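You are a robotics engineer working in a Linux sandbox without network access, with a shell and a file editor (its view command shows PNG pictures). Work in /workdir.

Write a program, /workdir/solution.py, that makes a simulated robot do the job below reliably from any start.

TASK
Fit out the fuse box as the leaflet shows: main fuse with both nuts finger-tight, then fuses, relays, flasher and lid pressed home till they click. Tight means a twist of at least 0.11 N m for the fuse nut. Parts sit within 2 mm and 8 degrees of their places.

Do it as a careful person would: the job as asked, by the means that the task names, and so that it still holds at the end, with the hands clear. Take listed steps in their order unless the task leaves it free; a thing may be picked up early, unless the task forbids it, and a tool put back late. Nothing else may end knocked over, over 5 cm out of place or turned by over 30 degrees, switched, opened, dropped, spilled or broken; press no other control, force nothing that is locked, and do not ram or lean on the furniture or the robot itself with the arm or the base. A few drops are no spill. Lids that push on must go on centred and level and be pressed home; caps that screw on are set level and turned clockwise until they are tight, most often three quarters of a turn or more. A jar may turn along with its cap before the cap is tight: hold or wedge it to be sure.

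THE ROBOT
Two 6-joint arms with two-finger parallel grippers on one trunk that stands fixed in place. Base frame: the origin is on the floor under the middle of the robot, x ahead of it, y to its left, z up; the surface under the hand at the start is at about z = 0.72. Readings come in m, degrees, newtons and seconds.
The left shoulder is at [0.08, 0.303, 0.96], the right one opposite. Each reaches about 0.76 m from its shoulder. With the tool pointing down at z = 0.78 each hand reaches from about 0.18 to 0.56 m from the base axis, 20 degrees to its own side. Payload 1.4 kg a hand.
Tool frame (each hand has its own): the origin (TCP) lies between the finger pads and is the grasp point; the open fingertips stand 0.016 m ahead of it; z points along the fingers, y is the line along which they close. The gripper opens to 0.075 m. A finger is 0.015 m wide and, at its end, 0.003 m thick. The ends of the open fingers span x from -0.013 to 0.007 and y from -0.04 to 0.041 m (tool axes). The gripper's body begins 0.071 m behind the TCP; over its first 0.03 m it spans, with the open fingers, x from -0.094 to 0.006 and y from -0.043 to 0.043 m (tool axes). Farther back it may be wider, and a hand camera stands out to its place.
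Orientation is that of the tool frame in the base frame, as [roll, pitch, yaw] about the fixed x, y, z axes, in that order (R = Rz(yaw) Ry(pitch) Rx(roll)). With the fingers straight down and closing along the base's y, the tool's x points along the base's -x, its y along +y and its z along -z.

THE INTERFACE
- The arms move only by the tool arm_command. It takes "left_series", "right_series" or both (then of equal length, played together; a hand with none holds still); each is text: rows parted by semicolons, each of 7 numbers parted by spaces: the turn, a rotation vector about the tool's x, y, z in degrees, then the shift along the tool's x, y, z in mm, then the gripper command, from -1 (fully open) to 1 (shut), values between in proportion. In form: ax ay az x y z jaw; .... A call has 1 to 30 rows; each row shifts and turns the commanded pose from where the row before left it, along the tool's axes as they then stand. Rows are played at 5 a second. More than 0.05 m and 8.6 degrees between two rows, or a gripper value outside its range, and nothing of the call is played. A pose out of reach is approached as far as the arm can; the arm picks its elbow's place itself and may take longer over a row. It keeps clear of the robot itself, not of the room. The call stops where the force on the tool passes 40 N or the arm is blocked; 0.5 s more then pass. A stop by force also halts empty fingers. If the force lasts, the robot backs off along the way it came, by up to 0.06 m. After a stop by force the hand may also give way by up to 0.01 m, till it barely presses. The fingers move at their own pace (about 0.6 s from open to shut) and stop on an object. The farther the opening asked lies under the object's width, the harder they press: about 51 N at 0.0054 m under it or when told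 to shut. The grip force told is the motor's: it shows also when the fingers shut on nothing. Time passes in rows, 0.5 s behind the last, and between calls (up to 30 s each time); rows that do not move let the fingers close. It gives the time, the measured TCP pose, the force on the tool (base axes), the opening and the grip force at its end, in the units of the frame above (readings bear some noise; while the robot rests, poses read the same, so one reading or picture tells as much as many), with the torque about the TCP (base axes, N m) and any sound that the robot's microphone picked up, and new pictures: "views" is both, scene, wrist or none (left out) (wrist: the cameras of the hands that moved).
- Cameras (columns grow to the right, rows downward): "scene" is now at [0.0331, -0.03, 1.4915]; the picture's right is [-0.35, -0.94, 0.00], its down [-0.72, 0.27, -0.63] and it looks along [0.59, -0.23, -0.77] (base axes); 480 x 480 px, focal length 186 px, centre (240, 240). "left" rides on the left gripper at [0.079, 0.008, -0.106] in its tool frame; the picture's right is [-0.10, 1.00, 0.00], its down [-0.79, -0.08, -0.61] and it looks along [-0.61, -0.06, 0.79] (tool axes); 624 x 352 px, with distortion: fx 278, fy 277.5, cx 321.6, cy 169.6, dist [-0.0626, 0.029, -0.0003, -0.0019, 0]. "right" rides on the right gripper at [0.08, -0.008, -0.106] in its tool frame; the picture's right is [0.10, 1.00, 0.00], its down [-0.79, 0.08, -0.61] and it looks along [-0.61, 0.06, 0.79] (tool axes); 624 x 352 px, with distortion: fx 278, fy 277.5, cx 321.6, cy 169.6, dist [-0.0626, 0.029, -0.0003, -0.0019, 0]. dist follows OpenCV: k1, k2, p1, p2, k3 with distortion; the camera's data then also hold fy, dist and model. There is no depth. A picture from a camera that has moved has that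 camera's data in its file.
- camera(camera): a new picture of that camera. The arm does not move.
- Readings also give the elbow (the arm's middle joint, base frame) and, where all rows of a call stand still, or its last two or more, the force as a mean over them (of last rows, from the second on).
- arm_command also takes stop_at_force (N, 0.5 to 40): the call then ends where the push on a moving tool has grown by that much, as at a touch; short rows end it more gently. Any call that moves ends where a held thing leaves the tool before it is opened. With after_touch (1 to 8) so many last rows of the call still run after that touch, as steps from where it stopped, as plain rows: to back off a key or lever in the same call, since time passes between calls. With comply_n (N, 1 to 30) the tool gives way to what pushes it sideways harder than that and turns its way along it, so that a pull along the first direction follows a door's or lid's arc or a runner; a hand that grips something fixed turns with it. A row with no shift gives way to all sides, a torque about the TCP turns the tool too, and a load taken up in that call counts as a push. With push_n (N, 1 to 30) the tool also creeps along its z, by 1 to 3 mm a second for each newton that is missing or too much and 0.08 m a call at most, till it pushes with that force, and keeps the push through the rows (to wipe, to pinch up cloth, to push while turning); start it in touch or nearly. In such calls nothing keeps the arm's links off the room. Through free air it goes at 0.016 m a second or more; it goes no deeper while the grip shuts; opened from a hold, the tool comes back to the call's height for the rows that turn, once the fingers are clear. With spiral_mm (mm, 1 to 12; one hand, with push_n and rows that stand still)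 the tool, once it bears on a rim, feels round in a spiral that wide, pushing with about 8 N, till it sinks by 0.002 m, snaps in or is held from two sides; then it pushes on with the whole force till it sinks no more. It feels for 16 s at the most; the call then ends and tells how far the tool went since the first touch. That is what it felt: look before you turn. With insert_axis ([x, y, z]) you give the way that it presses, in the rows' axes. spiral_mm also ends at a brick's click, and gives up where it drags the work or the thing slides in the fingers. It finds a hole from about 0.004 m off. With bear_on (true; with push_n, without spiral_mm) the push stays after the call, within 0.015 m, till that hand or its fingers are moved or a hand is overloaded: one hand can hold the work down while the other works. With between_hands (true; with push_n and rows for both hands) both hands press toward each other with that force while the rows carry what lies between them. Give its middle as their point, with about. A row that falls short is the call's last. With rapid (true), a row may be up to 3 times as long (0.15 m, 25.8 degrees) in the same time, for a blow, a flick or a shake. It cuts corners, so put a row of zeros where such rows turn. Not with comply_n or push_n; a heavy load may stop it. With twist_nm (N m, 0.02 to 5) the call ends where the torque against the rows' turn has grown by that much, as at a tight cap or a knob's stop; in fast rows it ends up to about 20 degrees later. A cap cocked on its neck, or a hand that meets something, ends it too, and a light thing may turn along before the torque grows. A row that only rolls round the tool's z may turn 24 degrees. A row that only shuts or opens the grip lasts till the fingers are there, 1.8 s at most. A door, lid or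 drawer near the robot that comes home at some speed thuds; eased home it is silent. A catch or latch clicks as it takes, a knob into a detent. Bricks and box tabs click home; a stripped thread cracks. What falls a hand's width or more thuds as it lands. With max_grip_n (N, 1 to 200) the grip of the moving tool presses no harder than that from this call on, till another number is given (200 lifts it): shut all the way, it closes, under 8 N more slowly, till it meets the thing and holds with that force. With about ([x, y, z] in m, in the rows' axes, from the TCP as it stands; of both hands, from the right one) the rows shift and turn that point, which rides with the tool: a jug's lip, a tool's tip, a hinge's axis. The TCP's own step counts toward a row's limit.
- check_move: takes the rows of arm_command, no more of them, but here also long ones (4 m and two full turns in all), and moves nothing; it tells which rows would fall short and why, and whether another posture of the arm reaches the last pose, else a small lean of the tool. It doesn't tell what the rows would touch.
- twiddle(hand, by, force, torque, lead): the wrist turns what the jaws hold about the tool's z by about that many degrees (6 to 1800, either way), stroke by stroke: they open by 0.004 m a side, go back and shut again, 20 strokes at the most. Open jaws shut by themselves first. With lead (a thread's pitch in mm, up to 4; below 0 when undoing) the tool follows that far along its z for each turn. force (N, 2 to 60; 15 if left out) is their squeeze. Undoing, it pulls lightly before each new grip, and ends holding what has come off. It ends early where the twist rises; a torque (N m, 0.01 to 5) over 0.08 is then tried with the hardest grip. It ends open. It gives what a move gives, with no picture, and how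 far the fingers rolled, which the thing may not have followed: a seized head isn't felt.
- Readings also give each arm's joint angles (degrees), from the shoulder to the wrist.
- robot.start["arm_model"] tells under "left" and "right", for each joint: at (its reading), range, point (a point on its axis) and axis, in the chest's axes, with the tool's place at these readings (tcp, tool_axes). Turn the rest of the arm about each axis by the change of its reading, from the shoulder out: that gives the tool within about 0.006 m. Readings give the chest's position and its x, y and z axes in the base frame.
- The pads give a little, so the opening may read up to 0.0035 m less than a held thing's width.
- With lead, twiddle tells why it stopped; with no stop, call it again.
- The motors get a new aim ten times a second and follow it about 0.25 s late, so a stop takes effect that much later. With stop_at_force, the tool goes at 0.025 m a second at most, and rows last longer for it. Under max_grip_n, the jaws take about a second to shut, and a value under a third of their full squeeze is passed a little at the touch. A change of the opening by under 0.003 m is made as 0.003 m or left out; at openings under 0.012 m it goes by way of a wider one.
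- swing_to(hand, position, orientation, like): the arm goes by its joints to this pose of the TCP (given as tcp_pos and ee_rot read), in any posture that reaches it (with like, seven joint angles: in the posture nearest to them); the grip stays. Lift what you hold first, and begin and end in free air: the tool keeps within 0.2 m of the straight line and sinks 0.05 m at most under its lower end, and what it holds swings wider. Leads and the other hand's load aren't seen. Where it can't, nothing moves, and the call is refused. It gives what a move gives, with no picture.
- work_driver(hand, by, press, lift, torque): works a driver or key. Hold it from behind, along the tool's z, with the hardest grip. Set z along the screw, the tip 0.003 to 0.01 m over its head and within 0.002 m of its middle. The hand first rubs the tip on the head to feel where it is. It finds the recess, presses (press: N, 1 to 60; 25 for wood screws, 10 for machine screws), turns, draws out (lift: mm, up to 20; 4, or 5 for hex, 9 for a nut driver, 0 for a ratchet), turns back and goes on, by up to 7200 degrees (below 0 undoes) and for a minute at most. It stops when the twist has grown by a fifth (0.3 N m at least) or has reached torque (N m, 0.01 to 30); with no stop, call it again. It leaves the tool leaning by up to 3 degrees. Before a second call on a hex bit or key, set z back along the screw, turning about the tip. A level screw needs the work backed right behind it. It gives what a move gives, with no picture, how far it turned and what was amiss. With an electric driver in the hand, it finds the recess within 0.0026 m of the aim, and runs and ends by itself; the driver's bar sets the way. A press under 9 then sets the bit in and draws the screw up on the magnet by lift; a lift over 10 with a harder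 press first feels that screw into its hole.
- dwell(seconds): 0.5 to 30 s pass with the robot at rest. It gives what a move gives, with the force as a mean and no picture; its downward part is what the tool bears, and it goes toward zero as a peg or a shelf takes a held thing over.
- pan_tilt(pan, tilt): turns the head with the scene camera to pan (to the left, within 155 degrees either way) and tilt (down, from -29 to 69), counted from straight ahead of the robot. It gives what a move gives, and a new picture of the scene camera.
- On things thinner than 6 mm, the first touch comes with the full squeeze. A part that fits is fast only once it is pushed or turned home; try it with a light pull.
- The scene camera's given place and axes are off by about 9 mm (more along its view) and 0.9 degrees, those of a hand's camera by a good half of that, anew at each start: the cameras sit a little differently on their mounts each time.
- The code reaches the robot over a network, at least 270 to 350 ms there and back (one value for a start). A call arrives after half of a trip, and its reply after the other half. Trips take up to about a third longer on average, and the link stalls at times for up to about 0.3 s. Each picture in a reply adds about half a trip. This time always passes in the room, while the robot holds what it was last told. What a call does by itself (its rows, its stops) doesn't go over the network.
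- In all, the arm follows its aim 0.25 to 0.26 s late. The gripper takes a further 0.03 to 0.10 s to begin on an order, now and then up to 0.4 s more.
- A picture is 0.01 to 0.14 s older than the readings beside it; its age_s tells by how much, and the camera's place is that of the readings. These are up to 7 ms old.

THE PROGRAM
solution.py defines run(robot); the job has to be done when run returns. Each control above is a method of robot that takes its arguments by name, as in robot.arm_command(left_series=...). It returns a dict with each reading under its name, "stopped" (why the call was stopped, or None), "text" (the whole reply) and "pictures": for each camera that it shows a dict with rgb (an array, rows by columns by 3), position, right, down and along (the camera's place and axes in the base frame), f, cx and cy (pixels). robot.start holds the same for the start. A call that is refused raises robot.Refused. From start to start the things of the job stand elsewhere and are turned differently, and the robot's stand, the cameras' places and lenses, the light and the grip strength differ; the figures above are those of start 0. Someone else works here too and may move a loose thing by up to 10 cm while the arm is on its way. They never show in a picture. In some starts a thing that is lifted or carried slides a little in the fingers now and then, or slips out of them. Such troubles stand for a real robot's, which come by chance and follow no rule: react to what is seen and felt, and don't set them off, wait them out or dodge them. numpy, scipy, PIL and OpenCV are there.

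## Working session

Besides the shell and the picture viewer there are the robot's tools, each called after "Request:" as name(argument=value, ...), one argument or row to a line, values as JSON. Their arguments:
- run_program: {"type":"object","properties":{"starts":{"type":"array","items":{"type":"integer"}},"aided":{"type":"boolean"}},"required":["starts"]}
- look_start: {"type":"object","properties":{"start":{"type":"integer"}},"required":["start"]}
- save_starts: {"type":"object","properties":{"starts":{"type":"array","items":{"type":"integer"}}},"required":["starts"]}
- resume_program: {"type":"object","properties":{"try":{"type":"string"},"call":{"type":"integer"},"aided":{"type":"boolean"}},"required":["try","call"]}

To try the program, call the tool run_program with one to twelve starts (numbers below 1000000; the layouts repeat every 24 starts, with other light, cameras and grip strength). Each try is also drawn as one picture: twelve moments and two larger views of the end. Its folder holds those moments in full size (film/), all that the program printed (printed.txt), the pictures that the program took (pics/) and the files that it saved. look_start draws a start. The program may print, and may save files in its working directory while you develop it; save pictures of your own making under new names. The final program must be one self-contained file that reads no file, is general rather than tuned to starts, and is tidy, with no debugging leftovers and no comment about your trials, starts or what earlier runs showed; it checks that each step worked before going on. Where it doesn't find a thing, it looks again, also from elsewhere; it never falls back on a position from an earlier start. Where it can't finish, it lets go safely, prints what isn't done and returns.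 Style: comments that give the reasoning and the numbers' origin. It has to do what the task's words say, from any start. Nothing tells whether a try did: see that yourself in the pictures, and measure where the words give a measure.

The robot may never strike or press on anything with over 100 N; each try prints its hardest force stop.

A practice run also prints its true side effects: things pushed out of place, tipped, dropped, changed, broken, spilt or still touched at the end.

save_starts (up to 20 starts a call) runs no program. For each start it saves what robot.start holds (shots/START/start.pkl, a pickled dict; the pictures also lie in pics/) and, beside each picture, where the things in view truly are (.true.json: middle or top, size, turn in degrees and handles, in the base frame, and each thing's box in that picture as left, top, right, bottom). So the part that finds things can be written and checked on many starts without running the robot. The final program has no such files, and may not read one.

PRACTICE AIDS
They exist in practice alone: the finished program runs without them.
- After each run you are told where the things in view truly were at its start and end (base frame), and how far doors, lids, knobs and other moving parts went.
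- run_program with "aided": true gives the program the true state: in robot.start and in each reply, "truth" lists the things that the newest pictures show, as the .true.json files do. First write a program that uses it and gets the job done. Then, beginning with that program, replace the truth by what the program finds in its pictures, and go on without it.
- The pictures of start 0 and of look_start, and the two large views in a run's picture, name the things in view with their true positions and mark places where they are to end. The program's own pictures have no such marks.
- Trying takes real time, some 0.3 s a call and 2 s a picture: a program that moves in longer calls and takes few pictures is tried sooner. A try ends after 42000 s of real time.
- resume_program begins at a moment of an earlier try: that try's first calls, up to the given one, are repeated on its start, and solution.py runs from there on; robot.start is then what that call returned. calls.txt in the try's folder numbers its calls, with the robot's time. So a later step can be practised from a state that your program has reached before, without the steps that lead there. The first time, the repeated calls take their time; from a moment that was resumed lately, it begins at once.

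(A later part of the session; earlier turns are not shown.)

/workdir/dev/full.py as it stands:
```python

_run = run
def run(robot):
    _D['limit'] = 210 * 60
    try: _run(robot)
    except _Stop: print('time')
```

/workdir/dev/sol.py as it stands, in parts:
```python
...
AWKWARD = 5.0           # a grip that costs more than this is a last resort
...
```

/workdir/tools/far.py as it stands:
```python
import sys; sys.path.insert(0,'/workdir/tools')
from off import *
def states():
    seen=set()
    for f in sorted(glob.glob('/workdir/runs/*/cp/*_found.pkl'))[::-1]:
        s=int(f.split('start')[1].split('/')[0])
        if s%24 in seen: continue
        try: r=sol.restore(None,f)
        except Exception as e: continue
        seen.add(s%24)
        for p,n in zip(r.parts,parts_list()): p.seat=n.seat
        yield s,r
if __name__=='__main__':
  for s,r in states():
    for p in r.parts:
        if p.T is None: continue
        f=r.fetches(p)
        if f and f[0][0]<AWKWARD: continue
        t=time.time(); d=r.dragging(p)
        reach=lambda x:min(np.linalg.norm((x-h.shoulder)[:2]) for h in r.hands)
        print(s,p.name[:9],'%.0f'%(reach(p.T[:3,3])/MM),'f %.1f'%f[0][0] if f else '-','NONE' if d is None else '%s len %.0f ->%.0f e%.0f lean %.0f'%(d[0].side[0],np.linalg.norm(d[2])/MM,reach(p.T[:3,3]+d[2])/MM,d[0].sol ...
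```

```bash
cd /workdir; cat src/s9_fit.py
```

```text
# ---------------------------------------------------------------- fitting

PROBES = 12
FORCES = (5.0, 12.0, 20.0, 27.0, 32.0)        # push fits go home at 5 to 25 N; the arm stops at 40
LID_TILT = 4 * DEG     # one corner can be right down while the others are still clear of the box
NUT_GRIP = 40.0        # N; a nut's flats are 7.2 mm long, so its corners prise the fingers open at 0.29 N m
NUT_FLATS = 12.1 * MM  # the opening that is read on its flats, 13 mm apart, under that grip
MISHAPS = (Trouble, ValueError, IndexError, TypeError)        # the last three: a search that came up empty
STROKES = 60           # six turns in the shortest strokes, and some to spare


def say(trouble):
    import traceback; return log('TROUBLE', trouble, '' if isinstance(trouble, Trouble) else traceback.format_exc())  #DBG
    print("Trouble: %s." % trouble)


def next_probe(missed):
    """The likeliest place of a slot, given the places where the part did not go in.  The aim is good
    to about 1.3 mm, and a slot takes a part from about 1 mm off."""
    cells = grid(*[np.arange(-5, 5.1, 0.25) * MM] * 2)
    belief = (1 + ((cells / MM / (3.0, 2.0, 1.0)) ** 2).sum(-1)) ** -3        # the fingers centre it along y
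    for place in missed:
        belief *= 1 - 0.9 * np.exp(-(((cells - place)[..., :2] / MM) ** 4).sum(-1))
    return cells.reshape(-1, 3)[cv2.blur(belief, (7, 7)).argmax()]


class Fitter(Handler):
    def offset(self, hand, seat):
        """How far the held part's foot is from its place, by the box's marks."""
        view, foot = self.look(hand), hand.load.kind.foot
        hand.check_load()
        P = inv(self.box_in(view)) @ view.tool @ hand.grip
        log('at', (apply(P, foot) - apply(seat, foot)) / MM, rotvec(P[:3, :3] @ seat[:3, :3].T) / DEG, hand.force, hand.heard); shot(view, [(hand.load.kind.shape, view.tool @ hand.grip)], 'at')  #DBG
        return apply(P, foot) - apply(seat, foot)

    def set_down(self, hand, seat, aim, margin):
        """Steers the held part by the box's marks to `margin` above the box, `aim` off its seat, and
        lowers it until it touches.  Returns where it has got to."""
        kind = hand.load.kind
        foot = apply(hand.grip, kind.foot)
        way, above = hand.lever(foot)[1], pose(aim + kind.entry * UP) @ seat @ inv(hand.grip)
        hand.go(shift(z=margin + 2 * MM) @ hand.box @ above, learn=False)
        hand.rebase()
        more = hand.settle(lambda view: pose(way / way[2] * margin) @ self.box_in(view) @ above, foot, margin / 5, weight=0.35)
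        hand.dip(1.3 * margin + more, 2.0)
        landed = self.offset(hand, seat)
        if landed[2] < kind.entry + 1.5 * MM:
            return landed
        hand.dip(landed[2] - kind.entry, 3.0)        # it may not have touched yet
        return self.offset(hand, seat)

    def gauge(self, hand, height):
        """The held part stands on the box, and so should be at its height of entry.  One camera cannot tell
        how far along its line of sight the part is, so that is where most of the error lies.  Returns the correction."""
        ray, up = unit(hand.grip[:3, 3] - hand.eye[:3, 3]), hand.tool()[2, :3]
        ray = ray * (ray @ up) + 0.12 * up        # the other errors are about a third as large
        ray *= np.clip(hand.load.kind.entry - height, -5 * MM, 5 * MM) / (ray @ up)
        hand.grip[:3, 3] += ray
        log('gauge %.1f' % ((hand.load.kind.entry - height) / MM), hand.grip[:3, 3] / MM)  #DBG
        return (inv(hand.box) @ hand.tool())[:3, :3] @ ray

    def push_in(self, hand, seat, landed):
        """Presses the held part down for as long as it gives way.  Returns whether it went home, and its height."""
        kind, (x, _, height) = hand.load.kind, landed
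        loose, rest = kind.name in ("main", "nut"), THREAD * (kind.name == "nut")
        for force in (3.0, 3.0, 5.0, 5.0, 8.0) if loose else FORCES:
            tipping = abs(x - landed[0]) > max(3 * MM, kind.entry - height)        # it turns in the fingers
            if force > (3 if loose else 12) and height > kind.entry - 1.2 * MM or tipping:        # it has not found its slot
                break
            hand.press(shift(z=-np.clip(height - rest, 0, 3 * MM)) @ hand.tool(), apply(hand.grip, kind.foot), -force * UP)
            log('pressed', force, hand.force)  #DBG
            hand.ease()
            x, _, height = self.offset(hand, seat)
            if height < rest + 1.5 * MM if loose else hand.clicked():
                return True, height
        return loose and height < rest + 0.35 * (kind.entry - rest), height

    def insert(self, hand, seat):
        """Feels for the held part's slot and presses it home, or sets it on its studs."""
        part, kind = hand.load, hand.load.kind
        if not kind.flat:        # a handover leaves some 2 mm of doubt: set it down beside its slot first
            self.gauge(hand, self.set_down(hand, seat, -3.7 * MM * Y, 4.5 * MM)[2])
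        missed, drift = [], np.zeros(3)
        for probe in range(1, PROBES + 1):
            aim = next_probe(missed) - drift
            landed = self.set_down(hand, seat, aim, 2 * MM)
            home, height = self.push_in(hand, seat, landed)
            if home:
                return hand.set_opening(hand.opening + RELEASE)
            if height < 0.3 * kind.entry:
                raise Trouble("the %s did not click" % part.name)
            drift += ((landed - aim) * (1, 1, 0) - drift) / (probe + 1)
            correction = self.gauge(hand, height)
            missed = [place + correction for place in missed + [landed]]
            if probe % 4 == 0:
                before = hand.grip[:3, 3].copy()
                self.hover(hand, seat)
                missed *= bool(np.linalg.norm(hand.grip[:3, 3] - before) < 1.5 * MM)
        raise Trouble("the %s did not go in" % part.name)

    def hook(self, hand, seat, corner):
        """Lowers one corner of the tilted lid beside the box's raised top, draws it against that, and lays
        the lid level.  Returns where it has got to."""
        pivot, inward = np.r_[BOX_HALF, 0] * corner, unit(self.box[:3, :3] @ -corner)
        tilted = pose(pivot, rot(unit(np.cross(UP, corner)) * LID_TILT)) @ pose(-pivot) @ seat @ inv(hand.grip)
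        above, rim = pose((4 * corner + 9 * UP) * MM) @ tilted, apply(inv(tilted), pivot)
        hand.go(shift(z=0.012) @ hand.tool(), learn=False)
        hand.go(hand.box @ above)
        hand.rebase()
        hand.settle(lambda view: self.box_in(view) @ above, rim, 1 * MM, weight=0.5)
        hand.press(shift(z=-9 * MM) @ hand.tool(), rim, -1.0 * UP)
        self.offset(hand, seat)  #DBG
        hand.press(hand.box @ tilted, rim, 4.0 * inward - 1.0 * UP, onward=True)
        self.offset(hand, seat)  #DBG
        hand.press(hand.box @ seat @ inv(hand.grip), apply(hand.grip, hand.load.kind.foot), 5.0 * inward - 5.0 * UP, onward=True)
        self.offset(hand, seat)  #DBG
        hand.ease()
        return self.offset(hand, seat)

    def cover(self, hand, seat):
        """The lid fits round the box's top more closely than the arm can aim, so the top has to guide it."""
        self.gauge(hand, self.set_down(hand, seat, 3 * MM * Y, 4.5 * MM)[2])
        for corner in np.array([(-1, 1, 0), (1, -1, 0), (-1, -1, 0), (1, 1, 0)] * 2):
            home, height = self.push_in(hand, seat, self.hook(hand, seat, corner))
            if home or height < 0.5 * hand.load.kind.entry:
                width, T = hand.opening, hand.tool()
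                hand.set_opening(width + 2 * RELEASE)
                for force in FORCES:        # the grip may have held it askew: the fingertips press beside the handle
                    if not hand.clicked():
                        hand.press(shift(z=-4 * MM) @ T, (0, 0, TIP), -force * UP)
                        log('pressed', force, hand.force, (hand.tool() - T)[:3, 3] / MM, hand.heard)  #DBG
                        hand.ease()
                if hand.clicked():
                    return
                hand.go(shift(z=2 * MM) @ T, learn=False)
                hand.settle(T, within=1 * MM)
                if not self.shut(hand, width + 1 * MM):
                    break
        raise Trouble("the lid did not click")

    def hover(self, hand, seat):
        T = shift(z=hand.load.kind.hover) @ self.box @ seat @ inv(hand.grip)
        if np.linalg.norm((T - hand.tool())[:2, 3]) < 0.01:
            hand.go(T, learn=False)
        self.in_hand(hand, T)

    def place(self, hand):
        """Takes the held part to its seat and fits it."""
        part, kind = hand.load, hand.load.kind
        seat = self.seating(hand, part, inv(hand.grip), hand.opening)[1]
        if seat is None:
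            raise Trouble("the %s is badly held" % part.name)
        self.hover(hand, seat)
        hand.box, hand.heard = self.box, ""
        checkpoint(self, 'above ' + part.name)  #DBG
        (self.cover if kind.name == "lid" else self.insert)(hand, seat)
        hand.load, part.T, part.fitted = None, self.box @ shift(z=THREAD * (kind.name == "nut")) @ seat, True
        self.withdraw(hand, 0.03)
        shot(hand.view(), [(kind.shape, part.T)], 'done')  #DBG

    def turn_nut(self, hand, part, path, turned, step):
        """Grips the nut at the first pose and turns it to the last, `step` poses at a time.  Returns the poses
        passed, whether the fingers slipped off, and how surely the nut held still: 1 if the wrist lagged, which
        a finger on the main fuse also does, and 2 if the nut's corners prised the fingers apart as well.
        The wrist lags by a degree for 0.17 N m, and by up to 0.9 degrees from its own friction."""
        hand.settle(shift(z=0.6 * NUT_LIFT) @ path[0], within=1.5 * MM)
        hand.settle(lambda view: self.box_in(view) @ inv(self.box) @ path[0], within=0.9 * MM)
        hand.jaw = 1.0
        hand.play([hand.command] * 4, max_grip_n=NUT_GRIP)
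        openings, lag, clockwise = [hand.opening], 0.0, np.sign(hand.solve(path[-1])[5] - hand.q[5])
        for k in range(1, len(path), step):
            postures = [hand.solve(T) for T in path[k:k + step]]
            try:
                if hand.opening > NUT_FLATS - 1.6 * MM:
                    hand.follow(postures, learn=False, push=2.0)
                if not -1.6 * MM < hand.opening - NUT_FLATS < 3.4 * MM:
                    raise Trouble("the fingers are off the nut")
            except Trouble:
                log('  OFF the nut', k * 5, hand.opening, hand.stop)  #DBG
                return path[:k], True, int(lag > 1.15 * DEG)
            openings.append(hand.opening)
            lag, on_flats = (postures[-1][5] - hand.q[5]) * clockwise, min(NUT_FLATS, *openings) + 0.6 * MM
            if hand.opening < on_flats:        # under load the pads give by two poses
                part.turned = turned + (k + len(postures) - 1 - 2 * (lag > 1.15 * DEG)) * 5 * DEG
            log('  turn', k * 5, '%.4f' % hand.opening, '%.2f' % (lag / DEG), hand.force, hand.moment[2], hand.heard)  #DBG
            if lag > (0.7 if hand.opening > min(openings) + 0.6 * MM else 1.6) * DEG:
                return path[:k + step], False, 1 + (max(openings) > on_flats)
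        if hand.opening > on_flats:        # it has turned along by its corners
            part.turned = turned + (len(path) - 1) * 5 * DEG
        return path, False, 0

    def screw(self, part):
        """Runs a nut down its stud, stroke by stroke, until it withstands the fingers."""
        hand, held, slips = self.fitting_grips(part)[0][1], 0, []
        hand.box = self.box
        hand.set_opening(NUT_OPENING)
        for _ in range(STROKES):
            before = part.turned
            height = max(0.0, THREAD - PITCH * before / (2 * np.pi))
            part.T, low = self.box @ shift(z=height) @ part.seat, height < 1 * MM
            path, turned = self.stroke(hand, part, height, slips)
            if held >= 2 or path is None or before > 11 * 2 * np.pi:
                break
            log('stroke %.0f' % (turned / DEG), len(path) * 5 - 5, 'snap %.0f' % ((turned - before) / DEG), hand.solve(path[0]) / DEG, hand.solve(path[-1]) / DEG)  #DBG
            self.travel(hand, hand.solve(shift(z=NUT_LIFT) @ path[0]))
            path, slipped, sure = self.turn_nut(hand, part, path, turned, 2 if low else 12)
            held = sure * low + held * (part.turned < before + 45 * DEG or before > 7 * 2 * np.pi)
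            hand.set_opening(NUT_OPENING)
            if slipped:        # both fingers may be on one side of the stud
                slips.append(path[0])
                self.withdraw(hand, 0.025)
            else:
                hand.follow([hand.solve(shift(z=NUT_LIFT) @ T) for T in [path[-1], *path[:0:-3], path[0]]])
        hand.play([hand.command], max_grip_n=200)
        self.withdraw(hand, 0.02)
        if held < 2:
            raise Trouble("the %s does not tighten" % part.name)

    def recover(self):
        """After a mishap: hands clear, and what they hold back on the bench."""
        for hand in self.hands:
            hand.play([hand.q.copy()], max_grip_n=200)
            if hand.load is not None:
                hand.load.T = hand.tool() @ hand.grip
            if not hand.holding():
                if hand.load is not None:
                    hand.load.T[2, 3], hand.load = self.bench, None
                hand.set_opening(hand.opening + RELEASE * (hand.jaw == 1))
        for hand in sorted(self.hands, key=lambda hand: hand.load is not None):
            if self.room(hand, hand.tool())[0] < 0.015:
                self.withdraw(hand)
            elif np.linalg.norm((hand.tool() - self.other(hand).tool())[:3, 3]) < 0.06:
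                self.back_away(hand)
        for hand in self.hands:
            if hand.load is not None:
                self.put_down(hand, self.fitting_grips(hand.load))

    def persist(self, step, part, tries):
        """Takes a step with a part; after a mishap it looks for the part and tries anew."""
        for attempt in range(tries):
            try:
                if attempt or any(hand.load for hand in self.hands):
                    self.recover()
                if not part.fitted and (attempt or part.T is None):
                    self.search_again(part)
                return step(part)
            except (*MISHAPS, self.robot.Refused) as trouble:
                say(trouble)
                checkpoint(self, 'trouble')  #DBG
                if isinstance(trouble, Lost):
                    break
        self.clear_hands()

    def clear_hands(self):
        for _ in range(3):
            try:
                self.recover()
                for hand in sorted(self.hands, key=lambda hand: -abs(hand.tool()[1, 3])):
                    self.park(hand)
                return
            except (*MISHAPS, self.robot.Refused) as trouble:
                say(trouble)

    def gather(self, part):
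        """Moves a part nearer now if the ones that are fitted before it would stand in the way."""
        for limit in (AWKWARD, AWKWARD, np.inf):
            later = copy.copy(self)
            later.parts = [copy.copy(other) for other in self.parts[:self.parts.index(part)]] + self.parts[self.parts.index(part):]
            for other in later.parts[:self.parts.index(part)]:
                other.T = self.box @ other.seat
            if apply(inv(self.box), part.T[:3, 3])[0] < 0 or any(option[0] < AWKWARD for option in later.fetches(part)):
                return
            self.improve(part, self.fitting_grips(part), limit)

    def fit(self, part):
        if not part.fitted:
            self.place(self.bring(part))
        if part.kind.name == "nut":
            self.screw(part)
        part.done = True
        log('RESULT', part.name); checkpoint(self, 'done ' + part.name)  #DBG

    def prepare(self):
        for hand in self.hands:
            self.park(hand)
        self.find_box()
        for hand in self.nearest_first(self.box[:3, 3]):
            self.study_box(hand, (38, 135), 10)
            self.study_box(hand, (23, 30), 4)        # some errors show only when the arm is stretched
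        self.block = self.box @ BLOCK_PLACE
        checkpoint(self, 'calibrated')  #DBG
        self.search(self.parts)
        checkpoint(self, 'found')  #DBG

    def fit_all(self):
        """Follows the leaflet.  Nuts go only onto the main fuse, and the lid only onto a finished box."""
        main, lid = self.parts[0], self.parts[-1]
        for part in self.parts[1:-1]:
            if part.T is not None and not part.fitted:
                self.persist(self.gather, part, 2)
        checkpoint(self, 'gathered')  #DBG
        for part in 2 * self.parts:
            before = self.parts[:-1] if part is lid else [main] * (part.kind.name == "nut")
            if not part.done and all(other.done for other in before):
                self.persist(self.fit, part, 5)


def run(robot):
    fitter = Fitter(robot)
    try:
        fitter.prepare()
        fitter.fit_all()
    except (*MISHAPS, robot.Refused) as trouble:
        say(trouble)
    if fitter.box is not None:
        fitter.clear_hands()
    missing = [part.name for part in fitter.parts if not part.done]
    print("Not done: " + ", ".join(missing) if missing else "The fuse box is fitted out.")
```

```bash
cd /workdir; tools/l 069_start105 233 521 'settled\|cand' 150 | awk 'NR<=75'
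```

```text
[233 63 464] RESULT pump relay
[233 63 464] checkpoint done pump relay
[233 63 464] PICK flasher right [0.21 -0.98 0 ] [0.98 0.21 0 ] 40 0 0.0210 0.0438
[238 64 481] locate flasher 0.73 shown 1.00 True [-2.27 -0.89 -0.59] [-0.07 0.16 0.69]
[238 64 481] print flasher 1.5 0.7660576
[239 64 483] settled 0 [0.38 -0.01 -1.03] elbow 64
[240 65 484] locate flasher 0.75 shown 1.00 True [-0.57 0.01 -0.14] [-0.07 0.07 -1.71]
[246 65 494] settled 5 [0.07 0.49 -0.45] elbow 60
[247 65 496] shut right 0.0251 0.0278
[248 65 498] LAY flasher [0.26 0.02 0.73] [0.18 -0.98 0 ]
[253 65 510] settled 2 [-0.6 -0.38 0.18] elbow 126
[256 65 516] PICK flasher right [0.18 -0.98 0 ] [0.98 0.18 0 ] 0 0 0.0210 0.0438
[260 66 523] locate flasher 0.76 shown 1.00 True [1.85 5.31 0.3 ] [0.09 0.12 -2.52]
[260 66 523] print flasher -14.999999999999998 0.6350416
[266 66 533] settled 5 [0.93 1.41 0.6 ] elbow 90
[267 67 534] locate flasher 0.77 shown 1.00 True [-0.19 -0.14 -0.01] [-0.09 -0.05 1.57]
[270 67 540] settled 2 [-0.02 0.44 0.32] elbow 90
[271 67 541] shut right 0.0267 0.0278
[272 67 544] MEET [0.37 -0.08 0.8 ] [0.1 0.52 -0.85] [0.35 -0.85 -0.39] [0 1 0] 10
[278 69 560] held right 2.78 [0.5 0.35 0.01]
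[278 69 560] print flasher 0.0 0.7242079
[285 69 576] settled 3 [-0.01 0.57 0.58] elbow 135
[286 70 577] held left 2.84 [2.49 1.59 1.42]
[286 70 577] print flasher 0.0 0.7868213
[292 70 586] settled 5 [0.03 -0.63 0.2 ] elbow 131
[293 70 588] shut left 0.0254 0.0280
[303 72 612] held left 2.36 [0.26 0.67 0.37]
[303 72 612] print flasher 1.5 0.6585412
[303 72 612] checkpoint above flasher
[306 73 617] box
[307 74 618] box
[308 75 620] box
[308 75 620] settled 2 [-0.54 0.45 -0.16] elbow 48
[310 76 624] box
[310 76 624] at [-0.03 -3.68 9.99] [0.23 0.3 0.22] [-2.64 1.01 -0.29] 
[310 76 624] gauge 1.0 [-0.33 0.74 18.78]
[313 77 628] box
[314 78 629] box
[315 79 630] box
[315 79 630] settled 2 [0.18 -0.1 -0.13] elbow 49
[317 80 634] box
[317 80 634] at [-0.56 0.97 9.83] [0.32 0.44 -0.05] [-0.02 -0.69 1.23] 
[318 80 637] pressed 5.0 [0.18 0.39 8.34]
[320 81 639] box
[320 81 639] at [-0.5 1.22 9.54] [0.36 0.41 -0.04] [0.34 -0.48 4.89] 
[321 81 642] pressed 12.0 [0.53 -0.07 15.7 ]
[323 82 644] box
[323 82 644] at [-0.41 1.43 9.25] [0.37 0.42 -0.03] [-0.31 -0.04 5.07] 
[324 82 647] pressed 20.0 [-0.17 0.4 24.35]
[326 83 649] box
[326 83 649] at [-0.9 0.88 9.03] [0.37 0.42 -0.07] [-2.45 0.77 0.25] 
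[327 83 652] pressed 27.0 [0.33 0.61 29.11]
[329 84 655] box
[329 84 655] at [-0.96 0.67 8.77] [0.36 0.41 -0.13] [-0.49 0.06 6.19] 
[330 84 658] pressed 32.0 [-0.36 0.11 32 ]
[332 85 661] box
[332 85 661] at [-1.33 0.38 9 ] [0.31 0.44 -0.15] [0.23 -0.93 7.46] 
[332 85 661] gauge 2.0 [0.8 0.87 16.56]
[335 86 665] box
[336 87 666] box
[337 88 668] box
[338 89 670] box
[339 90 672] box
[340 91 673] box
[341 92 675] box
[342 93 676] box
[343 94 678] box
[344 95 679] box
[345 96 680] box
[345 96 680] settled 10 [-0.24 -0.21 0.26] elbow 48
[347 97 684] box
[347 97 684] at [1.04 -0.9 12.42] [0.03 0.02 0.01] [-1.13 0.18 2.21] 
[348 97 687] pressed 5.0 [0.66 -0.25 9.58]
[350 98 689] box
[350 98 689] at [1.08 -1 12.44] [0.03 0 0.01] [-0.61 -0.31 5.46] 
```

```bash
cd /workdir; tools/l 069_start106 513 680 'settled' 170 | grep -a 'cand\|FOUND\|TROUBLE\|lid \[' | awk '{k=$1; c[k]++; if (c[k]<=3 || /cand/) print}'; sed -n '/def lid_candidates/,$p' src/s6_find.py
```

```text
[513 125 1086] TROUBLE the lid slipped from the fingers 
[527 128 1115] lid [12 16 84 21 21 66 4 22 24] [0.31 -0.11 0.94] [0.25 0.31] [0.07 0.35] [127, 126, 128]
[527 128 1115] lid [-260 -40 84 -267 -30 20 -246 -4 24] [-0.56 -0.37 0.74] [0.43 0.21] [0.24 0.05] [127, 128, 126]
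[527 128 1115] lid [248 496 48 250 495 25 252 511 24] [-0.09 0.43 0.9 ] [0.52 0.23] [0.4 0.07] [127, 128, 126]
[527 128 1115] cand dark lid 0.36 [249.91 494.88 24.83] True -0.11
[537 131 1142] lid [12 16 84 22 21 66 4 22 24] [0.31 -0.11 0.94] [0.18 0.23] [0.05 0.26] [127, 126, 128, 129, 130, 131]
[537 131 1142] lid [-260 -40 84 -263 -30 22 -246 -4 24] [-0.53 -0.42 0.73] [0.31 0.14] [0.18 0.03] [127, 128, 126, 129, 130, 131]
[537 131 1142] lid [-124 -192 24 -121 -192 1 -120 -168 24] [0.54 -0.7 0.46] [0.19 0.06] [0.12 0.03] [128, 127, 126, 129, 130, 131]
[620 158 1331] lid [40 32 36 33 27 46 36 17 24] [0.18 0.11 0.98] [0.58 0.46] [0.21 0.22] [154, 155, 149, 143, 142, 148]
[620 158 1331] lid [0 -104 84 2 -82 57 6 -119 24] [0.3 0.31 0.9 ] [0.25 0.18] [0.18 0.11] [142, 144, 145, 143, 139, 138]
[620 158 1331] lid [-260 440 84 -280 451 63 -254 457 24] [0.45 -0.28 0.85] [0.15 0.06] [0.02 0.06] [153, 158, 147, 154, 132, 133]
[620 158 1331] cand dark lid 0.80 [32.99 26.58 45.68] True -0.32
[620 158 1331] cand neutral flasher 0.77 [-157.53 -216.29 -14.45] True 0.02
[620 158 1331] cand neutral relay 0.72 [-134.41 -164.08 -14.51] True 0.05
[620 158 1331] cand neutral main 0.72 [-92.45 175.73 -22.27] True -0.28
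[620 158 1331] cand green cartridge 0.64 [8.38 -138.57 -20.78] True -0.21
[620 158 1331] cand blue blade 0.89 [40.52 -107.34 -18.19] True -0.17
[620 158 1331] cand blue blade 0.89 [40.52 -107.34 -18.19] False -0.17
[620 158 1331] cand red blade 0.88 [-191.42 -296.82 -25.86] True -0.15
[620 158 1331] cand red blade 0.88 [-191.42 -296.82 -25.86] False -0.15
[620 158 1331] cand yellow blade 0.87 [-93.8 -286.75 -25.79] True -0.05
[620 158 1331] cand yellow blade 0.87 [-93.8 -286.75 -25.79] False -0.05
[620 158 1331] cand blue blade 0.81 [-126.87 24.49 -25.74] True -0.07
[620 158 1331] cand yellow blade 0.80 [-203.17 -27 -25.85] True 0.02
[620 158 1331] cand warm blade 0.79 [-83.7 -97.33 -25.85] True -0.06
[620 158 1331] cand red blade 0.78 [161.95 -101.7 -25.92] True -0.09
[620 158 1331] cand green blade 0.23 [116.5 8.33 -25.72] True -0.08
[620 158 1331] cand neutral nut 0.81 [65.28 235.52 -23.39] True -0.04
[620 158 1331] cand neutral nut 0.81 [65.28 235.52 -23.39] False -0.04
[678 177 1471] lid [-68 -80 84 -66 -65 88 -84 -44 24] [0.72 -0.3 0.63] [0.19 0.11] [0.29 0.04] [176, 142, 143, 139, 172, 167]
[678 177 1471] lid [36 28 36 33 26 44 35 27 24] [0.17 0.11 0.98] [0.59 0.46] [0.27 0.22] [175, 154, 162, 161, 160, 155]
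[678 177 1471] lid [-260 440 84 -280 451 63 -254 457 24] [0.45 -0.28 0.85] [0.15 0.06] [0.02 0.06] [153, 158, 147, 154, 132, 133]
[678 177 1471] cand dark lid 0.81 [33.48 26.12 44.49] True -0.31
[678 177 1471] cand neutral flasher 0.83 [-157.02 -216.2 -14.47] True 0.02
[678 177 1471] cand neutral relay 0.77 [-133.87 -164.43 -14.46] True 0.08
[678 177 1471] cand neutral main 0.75 [-92.8 175.18 -22.35] True -0.28
[678 177 1471] cand green cartridge 0.54 [8.52 -133.52 -17.45] True -0.35
[678 177 1471] cand blue blade 0.94 [40.62 -107.77 -17.49] True -0.14
[678 177 1471] cand blue blade 0.94 [40.62 -107.77 -17.49] False -0.14
[678 177 1471] cand red blade 0.92 [-191.24 -296.77 -25.87] True -0.20
[678 177 1471] cand red blade 0.92 [-191.24 -296.77 -25.87] False -0.20
[678 177 1471] cand yellow blade 0.89 [-92.62 -287.35 -25.79] True -0.06
[678 177 1471] cand yellow blade 0.89 [-92.62 -287.35 -25.79] False -0.06
[678 177 1471] cand warm blade 0.86 [-83.9 -98.44 -25.91] True 0.01
[678 177 1471] cand yellow blade 0.84 [-202.86 -27.39 -25.77] True -0.01
[678 177 1471] cand blue blade 0.84 [-126.5 24.39 -25.78] True -0.10
[678 177 1471] cand red blade 0.74 [162.07 -102.3 -25.79] True -0.08
[678 177 1471] cand neutral nut 0.75 [66.36 236.39 -23.44] True -0.04
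[678 177 1471] cand neutral nut 0.75 [66.36 236.39 -23.44] False -0.04
[678 177 1471] cand neutral nut 0.25 [-189.22 -292.64 -23.34] False -0.01
[678 177 1471] cand neutral nut 0.25 [-189.22 -292.64 -23.34] False -0.01
    def lid_candidates(self, kind, views):
        """The lid's handle lies in the middle of a haze, and is darker than all that is 40 mm from it."""
        ground = apply(self.box, grid(np.arange(-0.26, 0.28, 4 * MM), np.arange(-0.5, 0.5, 4 * MM), -BOX_HEIGHT))
        levels = np.array([ground + height * MM * UP for height in range(52, 115, 12)])
        ring = (np.abs(np.hypot(*np.mgrid[-11:12, -11:12]) - 10) < 1).astype(np.uint8)
        shades = [cv2.blur(evidence(views, points, "shade"), (4, 4)) for points in levels]
        blobs = np.array([cv2.GaussianBlur((cv2.erode(shade, ring) - shade).clip(0), (0, 0), 3) for shade in shades])
        blobs *= cv2.blur(evidence(views, levels[1], "haze") + 0.3, (23, 23)).clip(0.05, 0.5)
        return [self.fit_lid(kind, levels[blobs[:, i, j].argmax(), i, j], views) for i, j in local_peaks(blobs.max(0), 8, 1e-4)[:7]]

    def occupied(self, point):
        bodies = [bounds(body, part.T) for part in self.parts if part.T is not None for body in part.kind.shape.solids]
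        return any(np.all(np.abs(apply(inv(S), point)) < half + 3 * MM) for S, half in bodies + [bounds(post, self.box) for post in POSTS])

    def detect(self, views, least, anew=()):
        """Places those parts that are missing, or to be placed `anew`, and that the views show with a score over `least`."""
        for part in anew:
            part.T = None
        for view in views:
            self.paint(view)
        ground = apply(self.box, grid(np.arange(-0.32, 0.32, 2 * MM), np.arange(-0.56, 0.52, 2 * MM)))
        ground[..., 2] = self.level(ground)
        for names in SEARCH_ORDER:
            missing, options = [part for part in self.parts if part.T is None and part.kind.name in names], []
            for kind in dict.fromkeys(part.kind for part in missing):
                for score, T, seen in self.candidates(kind, views, ground):
                    shade = darkest(T, seen)
                    options += [(score * (1 if part.black in (None, shade < BLACK) else 0.55), T, shade, part) for part in missing if part.kind is kind]
            for score, T, shade, part in sorted(options, key=lambda option: -option[0]):
                if score > 0.15 and part.T is None: log('cand', part.kind.colour, part.kind.name, '%.2f' % score, apply(inv(self.box), T[:3, 3]) / MM, not self.occupied(T[:3, 3]), '%.2f' % shade)  #DBG
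                if part.T is None and score > least and not self.occupied(T[:3, 3]):
                    part.T, part.shade, part.ends = read_print(part.kind, T, views, self.bodies(self.parts[-1:])), shade, [LETTERING] * 2
                    part.score = score  #DBG
            if missing and "lid" in names:
                for view in views:
                    self.paint(view)
        pair = black, grey = [part for part in self.parts if part.black is not None]
        if all(part.T is not None and not part.fitted for part in pair) and grey.shade < black.shade:        # both in glare, or in shade
            black.T, black.shade, grey.T, grey.shade = grey.T, grey.shade, black.T, black.shade

    def survey(self, step=0.0):
        """Views of the whole bench around the box; `step` shifts them."""
        places = [(x, y) for x in (-0.22, -0.11, 0.0, 0.1, 0.19) for y in (0.27, 0.1, -0.07, -0.24, -0.41)] + [(-0.08, 0.44), (0.1, 0.44)]
        return self.pictures([(apply(self.box, (x - step / 2, y + step, -BOX_HEIGHT)), -UP, 0.26) for x, y in places])

    def close_looks(self, parts):
        """Near views of parts: from both ends of those with print on their head, and from farther of the whole lid."""
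        targets = []
        for part in parts:
            axis, near, sides = (1, 0.26, (0.4, 0, -0.4)) if part.kind.name == "lid" else (2, 0.17, (0.8, -0.8) if part.kind.name in PRINTED else (0,))
            targets += [(part.T[:3, 3], unit(-UP + side * part.T[:3, axis] * (1, 1, 0)), near) for side in sides]
        return self.pictures(targets)

    def confirm(self, views, least=LIKELY):
        """Takes near views of all that might be a missing part, and places those that hold up."""
        for view in views:
            self.paint(view)
        if any(map(self.block_astray, views)):
            self.find_block()
        unsure = [part for part in self.parts if part.T is None]
        for _ in range(2):
            self.detect(views, 0.15, unsure)
            guessed = [part for part in unsure if part.T is not None]
            if not guessed:
                break
            checked = np.array([part.T[:3, 3] for part in guessed])
            views += self.close_looks(guessed)
            self.detect(views, least, guessed)
            unsure = [part for part in unsure if part.T is None or np.linalg.norm(checked - part.T[:3, 3], axis=1).min() > 0.02]
            if not unsure:
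                break

    def search(self, wanted, near=None):
        """Finds the wanted parts: first around the point `near`, then all over the bench."""
        if near is not None:
            spots = near * (1, 1, 0) + self.bench * UP + np.array([(-0.05, 0, 0), (0.05, 0.04, 0), (0.05, -0.04, 0)])
            self.confirm(self.pictures([(spot, -UP, 0.24) for spot in spots]))
        for step, least in (0.0, LIKELY), (0.08, LIKELY), (-0.05, LIKELY if len(wanted) > 1 else FAINT):
            if any(part.T is None for part in wanted):
                views = self.survey(step) + self.close_looks([lid for lid in self.parts[-1:] if lid.T is not None])        # the arms must know of it
                if self.leaflet is None:
                    self.find_leaflet(views)
                for part in self.parts:        # one may have been moved, or taken for another
                    part.upset |= part.T is None and step != 0
                    part.T = part.T if part.fitted else None
                self.confirm(views, least)
        for part in wanted: log('FOUND', part.name, *(() if part.T is None else ('%.2f' % part.score, part.T[:3, 3], part.T[2, :3])))  #DBG

    def search_again(self, part):
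        near, part.T, part.upset = None if part.T is None else part.T[:3, 3], None, True
        self.search([part], near)
        if part.T is None:
            raise Lost("the %s was not found" % part.name)

    def locate(self, part, view, read=True):
        """Corrects a lying part's pose by a near view.  Returns False if that shows it is not there."""
        kind, turning = part.kind, 3 if part.kind.name == "flasher" else 7        # a round thing looks alike from all sides
        self.paint(view, part)
        view = view.masked(self.unhidden(view, part.T[:3, 3], [part]))
        shown = view.sample(view.project(apply(part.T, kind.opaque.edges[:1])), view.free).mean()
        T = evolve(functools.partial(agreement, kind.shape, views=[view]), part.T[None], np.array([2.5, 2.5, 0.5, 0, 0, turning]) * U6)
        score, T = self.sharpen(kind, T, [view], [2, 2, 0.7, 0.5, 0.5, turning])
        T = slide(T, part.T, view, np.array([2, 2, 0.7]))
        better = crispness(kind.shape, T, [view]) > 0.9 * crispness(kind.shape, part.T, [view])
        log('locate', part.name, '%.2f shown %.2f' % (score, shown), better, (T - part.T)[:3, 3] / MM, rotvec(T[:3, :3] @ part.T[:3, :3].T) / DEG); shot(view, [(kind.shape, T)], 'loc %.2f %.2f %d' % (score, shown, better))  #DBG
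        if better and score > (0.25 if shown > 0.8 else 0.45):
            part.T = read_print(kind, T, [view], self.bodies([part, self.parts[-1]]), part.ends) if read else T
        return score > 0.25 or shown < 0.6

    def trace_held(self, kind, T, views, sideways, depth):
        """The pose of a held part as the last view has it.  It is sought within 6 mm along the tool's x, and
        `sideways` mm along its y; `depth` tells how likely it is to be off along z, compared with x."""
        view, bare = copy.copy(views[-1]), [copy.copy(view) for view in views]
        fingers = [(Solid(corners / MM, None), hand.tool()) for hand in self.hands for corners in finger_solids(hand.opening + 1.5 * MM)]
        for other in bare:
            other.T, other.free = view.T, view.outside([])
        self.paint(view)
        view = view.masked(view.outside([apply(S, body.corners) for body, S in fingers], 2))
        steps = grid(np.arange(-6, 6.1, 0.25), np.linspace(-sideways, sideways, int(6 * sideways) + 1)).reshape(-1, 3)
        options = poses(T[:3, 3] + steps @ view.tool[:3, :3].T * MM, T[:3, :3])
        score = match_edges(kind.opaque, T, bare, fingers, options[:, :3, 3] - T[:3, 3]) - 0.08 * np.log(1 + (steps ** 2).sum(1))
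        if kind.colour not in ("neutral", "dark"):
            area, right, wrong = coverage(kind.shape, options, [view])[:, 0]
            score += 6 * (right - wrong) / area
        seen = slide(options[score.argmax()], T, view, np.array([1, min(sideways / 3, 1), depth]), view.tool[:3, :3])
        log('held', view.hand.side, '%.2f' % score.max(), (seen - T)[:3, 3] @ view.tool[:3, :3] / MM); shot(bare[-1], [(kind.opaque, seen)], 'hand'); keep_held(view, kind, T, self)  #DBG
        return seen

    def in_hand(self, hand, T):
        """Goes to the pose T, and sees whether the held part has slid.  A picture from a little to the
        side tells its edges from those of the things behind it."""
        aside = T @ poses(cuboid((5, 5, 0), (-5, -5, 0)) * MM, np.eye(3))
        self.travel(hand, hand.solve(aside[np.nan_to_num(hand.postures(aside, STRETCHED)[:, 2]).argmax()]))
        kind, first = hand.load.kind, self.look(hand)
        hand.go(T)
        view = self.look(hand)
        hand.check_load()
        seen = self.trace_held(kind, view.tool @ hand.grip, [first, view], 0.7, 0.6)
        hand.grip = inv(view.tool) @ (read_print(kind, seen, [view]) if kind.name == "flasher" else seen)
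        hand.grip[1, 3] = np.clip(hand.grip[1, 3], -0.7 * MM, 0.7 * MM)        # the fingers centre it

    def box_in(self, view):
        """The box's pose as a picture has it, or else as the last one had it."""
        hand, covers = view.hand, [(part.kind, part.T) for part in self.parts if part.fitted]
        if hand.load is not None:
            covers.append((hand.load.kind, view.tool @ hand.grip))
        box = sight_box(view, self.box, [apply(inv(self.box) @ T, body.corners).clip((-1, -1, 0)) for kind, T in covers
                                         for body in kind.shape.solids[:1 if kind.name == "lid" else None]])     # the lid is clear
        log('box', *(() if box is None else (view.marks[0], between(self.box, box) / U6)))  #DBG
        hand.box = hand.box if box is None else box
        return hand.box
```

```bash
cd /workdir; tools/l 069_start105 300 521 'settled\|cand' 150 | grep -a ' at \|gauge\|held\|TROUBLE\|pressed' | awk '/pressed/{p=$5; next} {print $0, "F=" p; p=""}' | sed 's/\] \[[^]]*\] \[[^]]*\] /] /' | cut -c1-110 | tail -48; tools/st 067 2>/dev/null | head -60
```

```text
[320 81 639] at [-0.5 1.22 9.54]  F=5.0
[323 82 644] at [-0.41 1.43 9.25]  F=12.0
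[326 83 649] at [-0.9 0.88 9.03]  F=20.0
[329 84 655] at [-0.96 0.67 8.77]  F=27.0
[332 85 661] at [-1.33 0.38 9 ]  F=32.0
[332 85 661] gauge 2.0 [0.8 0.87 16.56] F=
[347 97 684] at [1.04 -0.9 12.42]  F=
[350 98 689] at [1.08 -1 12.44]  F=5.0
[353 99 694] at [1.38 -0.9 12.38]  F=12.0
[353 99 694] gauge -1.4 [0.02 0.78 18.1 ] F=
[367 110 717] at [0.6 0.26 10.87]  F=
[370 111 722] at [0.76 0.08 10.8 ]  F=5.0
[373 112 727] at [0.71 0.08 10.73]  F=12.0
[373 112 727] gauge 0.3 [0.17 0.8 17.8 ] F=
[387 123 749] at [-1.43 -0.86 11.29]  F=
[390 124 754] at [-1.21 -0.39 11.05]  F=5.0
[393 125 760] at [-1.14 -1.08 11.08]  F=12.0
[393 125 760] gauge -0.1 [0.12 0.79 17.89] F=
[399 127 768] held left 2.40 [-0.08 0.34 0.13] F=
[407 132 782] at [-0.07 -1.68 11.22]  F=
[410 133 787] at [-0.26 -1.92 10.75]  F=5.0
[413 134 792] at [-0.06 -1.69 10.7 ]  F=12.0
[413 134 792] gauge 0.3 [0.21 0.72 17.69] F=
[426 144 813] at [1.7 0.02 11.14]  F=
[429 145 818] at [1.76 0.3 11 ]  F=5.0
[432 146 823] at [2.06 0.76 10.9 ]  F=12.0
[432 146 823] gauge 0.1 [0.27 0.73 17.58] F=
[439 150 834] at [0.12 -0.31 11.04]  F=
[442 151 839] at [0.97 0.34 11.14]  F=5.0
[445 152 844] at [0.74 0.34 10.86]  F=12.0
[445 152 844] gauge 0.1 [0.34 0.74 17.43] F=
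[456 160 861] at [0.09 1.53 10.95]  F=
[459 161 866] at [0.44 1.6 11.12]  F=5.0
[462 162 871] at [0.06 1.42 10.95]  F=12.0
[462 162 871] gauge 0.0 [0.37 0.74 17.38] F=
[468 164 880] held left 2.33 [0.22 -0 0.05] F=
[478 171 895] at [0.69 1.8 11.34]  F=
[481 172 900] at [0.51 1.79 11.05]  F=5.0
[484 173 905] at [0.46 1.6 10.78]  F=12.0
[484 173 905] gauge 0.2 [0.71 0.71 17.18] F=
[494 180 921] at [2.13 0.35 11.14]  F=
[497 181 926] at [1.96 0.13 11.07]  F=5.0
[500 182 931] at [1.77 -0.32 10.9 ]  F=12.0
[500 182 931] gauge 0.1 [0.77 0.72 17.07] F=
[510 189 946] at [-4.06 1.22 6.58]  F=
[513 190 951] at [-3.34 0.89 1.64]  F=5.0
[516 191 956] at [-2.84 1.29 1.35]  F=12.0
[519 192 961] at [-1.08 1.08 0.04] heard: snap F=20.0
067_start100 calls 2306 sim 4927 |found@254 |gathered@254 PLP..=mainfus P.14s13xs=leftnut P..s13=rightnu PLPM.6=30Acart PLPM !1100/330[left hand missed 40 A cartridge] LPM.5=40Acart PM.5=hornrel PLPM.5=fanrela PM.11=pumprel P !1483/455[flasher or block is not where it was] PLPM.6=flasher PLPM.5=10A#1 PM.4=15A#2 PLPM.5=20A#3 PLPM.5=10A#4 PM.4=30A#5 PM.5=15A#6 PM.5=5A#7 PM.5=20A#8 P.9=lid
067_start101 calls 3082 sim 5992 |found@251 PL|gathered@281 P.7=mainfus P !396/108[fingers missed left nut] P !439/114[fingers missed left nut] PLP..s25=leftnut P..s14xsxsx=rightnu PLPM.5=30Acart PoPLPM.4=40Acart PM.38 !1819/623[horn relay did not go in] LP.5=hornrel PM.5=fanrela PLPM.5=pumprel PM.5=flasher PLPM.5=10A#1 PM.5=15A#2 PM.5=20A#3 PLPM.5=10A#4 PM.4=30A#5 PLPM.4=15A#6 PM.5=5A#7 PM.4=20A#8 PoP !2922/952[left arm was stopped: stopped in row 8 (left hand): held thi] P.9=lid
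067_start102 calls 2284 sim 4748 |found@251 |gathered@251 P...=mainfus P..s13=leftnut P..s14=rightnu PLPM.5=30Acart PM.6=40Acart PM.5=hornrel PM.5=fanrela PM.5=pumprel PLPM.5=flasher PM.5=10A#1 PLPM.5=15A#2 PLPM.5=20A#3 PLPM.5=10A#4 PLPM.5=30A#5 PLPM.5=15A#6 PLPM.5=5A#7 PLPM.5=20A#8 P.9=lid
067_start103 calls 2877 sim 6227 |found@256 |gathered@256 PLP..=mainfus PLP..s12xsss=leftnut P.5s14=rightnu PM.5=30Acart PLPM.4=40Acart PLPM.5=hornrel PM.5=fanrela PLPM.5=pumprel PLPM.5=flasher PM.4=10A#1 PLPM.4=15A#2 PM.5=20A#3 PLPM.4=10A#4 PLPM.4=30A#5 PLPM.7=15A#6 PLPM.5=5A#7 PLPM.5=20A#8 P !2350/663[left arm was stopped: stopped in row 11 (left hand): held th]  !2620/750[lid was not found]  !2877/833[lid was not found]
067_start104 calls 2420 sim 5129 |found@251 |gathered@251 P !256/83[main fuse or block is not where it was] PLP...=mainfus P..s14=leftnut PLP.8s13=rightnu PLPM.4=30Acart PLPM.5=40Acart PLPM.5=hornrel PLPM.5=fanrela PLPM.5=pumprel PM.5=flasher PLPM.4=10A#1 PLPM.10=15A#2 PLPM.4=20A#3 PLPM.5=10A#4 PLPM.5=30A#5 PLPM.4=15A#6 PLPM.5=5A#7 PLPM.5=20A#8 PLP.8=lid
067_start105 calls 2138 sim 4508 |found@254 D|gathered@286 P..=mainfus PLP..s15=leftnut P..s13=rightnu PLPM.5=30Acart PLPM.6=40Acart PLPM.5=hornrel PLPM.5=fanrela PLPM.5=pumprel PLPM.4=flasher PM.4=10A#1 PM.5=15A#2 PM.4=20A#3 PLPM.5=10A#4 PLPM.5=30A#5 PM.5=15A#6 PLPM.5=5A#7 PM.5=20A#8 P.9=lid
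067_start106 calls 2313 sim 4934 |found@250 |gathered@250 PLP..=mainfus P.5s17=leftnut PLP !694/221[out of right arm's reach] P..s13xs=rightnu PLPM.5=30Acart PLPM.5=40Acart PLPM.5=hornrel PLPM.5=fanrela PM.5=pumprel PM.5=flasher PLPM.4=10A#1 PM.5=15A#2 PM.5=20A#3 PM.5=10A#4 PLPM.5=30A#5 PM.5=15A#6 PLPM.5=5A#7 PLPM.5=20A#8 P.9=lid
067_start107 calls 2925 sim 5936 |found@253 DDPLDD|gathered@410 P.5=mainfus P..s7xs24=leftnut P..s4xs29xsxsxsx=rightnu PLPM.5=30Acart PM.8=40Acart PLPM.5=hornrel PLPM.5=fanrela PLPM.5=pumprel PM.5=flasher PLPM.5=10A#1 PM.5=15A#2 PM.5=20A#3 PLPLPM.4=10A#4 PLPM.5=30A#5 PM.5=15A#6 PM.5=5A#7 PLPM.5=20A#8 P.9=lid
```

```bash
cd /workdir; sed -i 's/210 \* 60/265 * 60/' dev/full.py; tools/ed dev/full.py <<'E'
sub('s8','''        for slack, limit in [(0.7, AWKWARD)] * 3 + [(2.0, np.inf)] * 3:
''','''        fallen = part.kind.name == "lid" and part.source is not None        # it may lie aslant, and is too large to move about much
        for slack, limit in [(1.7 if fallen else 0.7, AWKWARD)] * 3 + [(2.0, np.inf)] * 3:
''')
E
cat tools/dry.py; cat tools/prune
```

```text
import sys; sys.path.insert(0,'/workdir/tools')
from far import *
import sol, copy
def follow(h,path,**k):
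    if len(path): h.q=np.array(path[-1]); h.command=h.q.copy()
def settle(h,T,*a,**k): follow(h,[h.solve(T)]); return 0.0
def set_opening(h,o): h.opening=min(o,FULL_OPENING); h.jaw=0
Hand.follow,Hand.settle,Hand.set_opening=follow,settle,set_opening
Hand.play=Hand.rebase=Hand.press=Hand.ease=lambda *a,**k:True
Hand.view=lambda h:None
sol.read_print=lambda kind,T,*a:T
class Dry(Fitter):
    def look(s,h): return None
    def paint(s,*a): pass
    def locate(s,*a,**k): return True
    def block_astray(s,v): return False
    def trace_held(s,kind,T,*a): return T
    def shut(s,h,w): h.opening=w-1*MM; h.jaw=1; return True
    def lower(s,h,T,within=0): settle(h,T)
    def in_hand(s,h,T): s.travel(h,h.solve(T))
    def search_again(s,p):
        up=p.kind.up(p.T)
        if abs(up@{"blade":Z,"main":Y}.get(p.kind.name,0*Z))>.5 and not s.plugged(p): up=p.kind.ups[0]
        if p.T[2,:3]@up<.95 or p.T[2,3]<s.bench+.001:
            a=p.T[:3,:3]@(X if abs(up[2])>.5 else Z); p.T=p.kind.resting(up,p.T[0,3],p.T[1,3],heading(a),s.bench)
        else: p.T=s.rested(p.kind,p.T[None])[0] if not s.plugged(p) else p.T
    def insert(s,h,seat): settle(h,s.box@seat@inv(h.grip)); h.set_opening(h.opening+RELEASE)
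    cover=insert
    def screw(s,p):
        h=s.fitting_grips(p)[0][1]; s.story.append('S'+'/'.join(str(None if x is None else len(x)*5-5) for x in [s.stroke(h,p,z*MM)[0] for z in (7.5,5,2.5,0)])); p.T=s.box@p.seat
    def pick(s,h,p,g,o,twist=0.,anyhow=False): s.story.append('%s%s%.0f%s'%('' if p is s.now else '(%d)'%s.parts.index(p),h.side[0],g.lean/DEG,'t%.0f'%(twist/DEG) if twist else '')); return Fitter.pick(s,h,p,g,o,twist,anyhow)
    def lay(s,h,P): s.story.append('lay%.0f'%P[2,2]); return Fitter.lay(s,h,P)
    def drag(s,p,h,path,m): s.story.append('drag%.0f'%(np.linalg.norm(m)/MM)); return Fitter.drag(s,p,h,path,m)
    def persist(s,step,p,n):
        s.story,s.now,t=[],p,time.time(); sol.say=lambda e:s.story.append('!!%s'%(e if isinstance(e,Trouble) else __import__('traceback').format_exc())); Fitter.persist(s,step,p,min(n,2))
        if time.time()-t>15: s.story.append('%.0fs'%(time.time()-t))
        s.all.append((s.parts.index(p),step.__name__,s.story))
class Rb:
    class Refused(Exception): pass
def dry(r):
    r=copy.copy(r); r.parts=[copy.copy(p) for p in r.parts]; r.hands=[copy.copy(h) for h in r.hands]
    r.__class__=Dry; r.robot=Rb; r.all=[]
    for p in r.parts: p.fitted=p.done=p.doubted=p.reread=False; p.turned=0.; p.shunned=[]; p.upset=False; p.ends=None
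    return r
if __name__=='__main__':
  for s,r in states():
    if sys.argv[1:] and str(s%24) not in sys.argv[1:]: continue
    r=dry(r); t=time.time()
    for p in r.parts:
        if p.T is None: p.done=True; print('missing',p.name)
    r.fit_all()
    print(s%24,'%.0fs'%(time.time()-t),[p.name for p in r.parts if not p.done],'; '.join('%s%d %s'%(n[0]*(n!='fit'),k,' '.join(st)) for k,n,st in r.all if len(st)>3 or any(x[0] in '!dS(' for x in st)),flush=True)
#!/bin/bash
# tools/prune RUNPREFIX...: drop the bulk of finished runs (a restore keeps only ~20000 files)
for p in "$@"; do for d in /workdir/runs/$p*; do rm -rf $d/s $d/h $d/v $d/pics; done; done; find /workdir -type f | wc -l
```

```bash
cd /workdir; (timeout 280 python3 tools/dry.py 12 13 14 15 16 > /tmp/d1.txt 2>&1 &  timeout 280 python3 tools/dry.py 18 19 20 22 23 > /tmp/d2.txt 2>&1; wait); cat /tmp/d1.txt /tmp/d2.txt | cut -c1-260; tools/prune 067 068 069
```

```text
13 73s [] 1 r0 S200/185/175/50; 2 r30 lay1 r0 S205/185/185/125 20s
12 45s [] g4 drag85; g6 drag100; g7 drag60; 1 l15 lay1 r40 S75/75/25/35; 2 r30 S85/90/95/40
Traceback (most recent call last):
  File "/workdir/tools/dry.py", line 51, in <module>
    r.fit_all()
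    ~~~~~~~~~^^
  File "/workdir/dev/sol.py", line 2704, in fit_all
    self.persist(self.fit, part, 5)
    ~~~~~~~~~~~~^^^^^^^^^^^^^^^^^^^
  File "/workdir/tools/dry.py", line 35, in persist
    s.story,s.now,t=[],p,time.time(); sol.say=lambda e:s.story.append('!!%s'%(e if isinstance(e,Trouble) else __import__('traceback').format_exc())); Fitter.persist(s,step,p,min(n,2))
                                                                                                                                                      ~~~~~~~~~~~~~~^^^^^^^^^^^^^^^^^^^
  File "/workdir/dev/sol.py", line 2645, in persist
    return step(part)
  File "/workdir/dev/sol.py", line 2676, in fit
    self.place(self.bring(part))
               ~~~~~~~~~~^^^^^^
  File "/workdir/dev/sol.py", line 2379, in bring
    fallen = part.kind.name == "lid" and part.source is not None        # it may lie aslant, and is too large to move about much
                                         ^^^^^^^^^^^
AttributeError: 'Part' object has no attribute 'source'
23 92s [] g4 drag75; 1 l0 lay1 r0 S205/190/190/45 16s; 2 l30 lay1 r0 S205/200/195/40 21s; 12 r0 lay1 l0 lay0 l0
18 152s [] g4 drag70; g9 drag40 drag100 33s; g16 drag100; 1 l-37t-12 lay1 l-15 S205/180/180/50 36s; 2 l0 S205/200/180/50 20s
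7848
```

```bash
cd /workdir; sed -i 's/p.turned=0.; p.shunned/p.source=None; p.turned=0.; p.shunned/' tools/dry.py; pkill -f dry.py; tools/build dev/full.py; tail -7 solution.py; grep -c DROP solution.py; rm -rf /tmp/src_070; cp -r src /tmp/src_070; free -m
```

```text
    _os.makedirs('h', exist_ok=True); _pk.dump(([k for k, x in KINDS.items() if x is kind][0], T, [(h.tool(), h.opening, h.load is not None) for h in r.hands]), open('h/%04d.pkl' % v.n, 'wb'))  #DBG

_run = run
def run(robot):
    _D['limit'] = 265 * 60
    try: _run(robot)
    except _Stop: print('time')
0
               total        used        free      shared  buff/cache   available
Mem:            3984         366        3557          13         318        3617
Swap:              0           0           0
```

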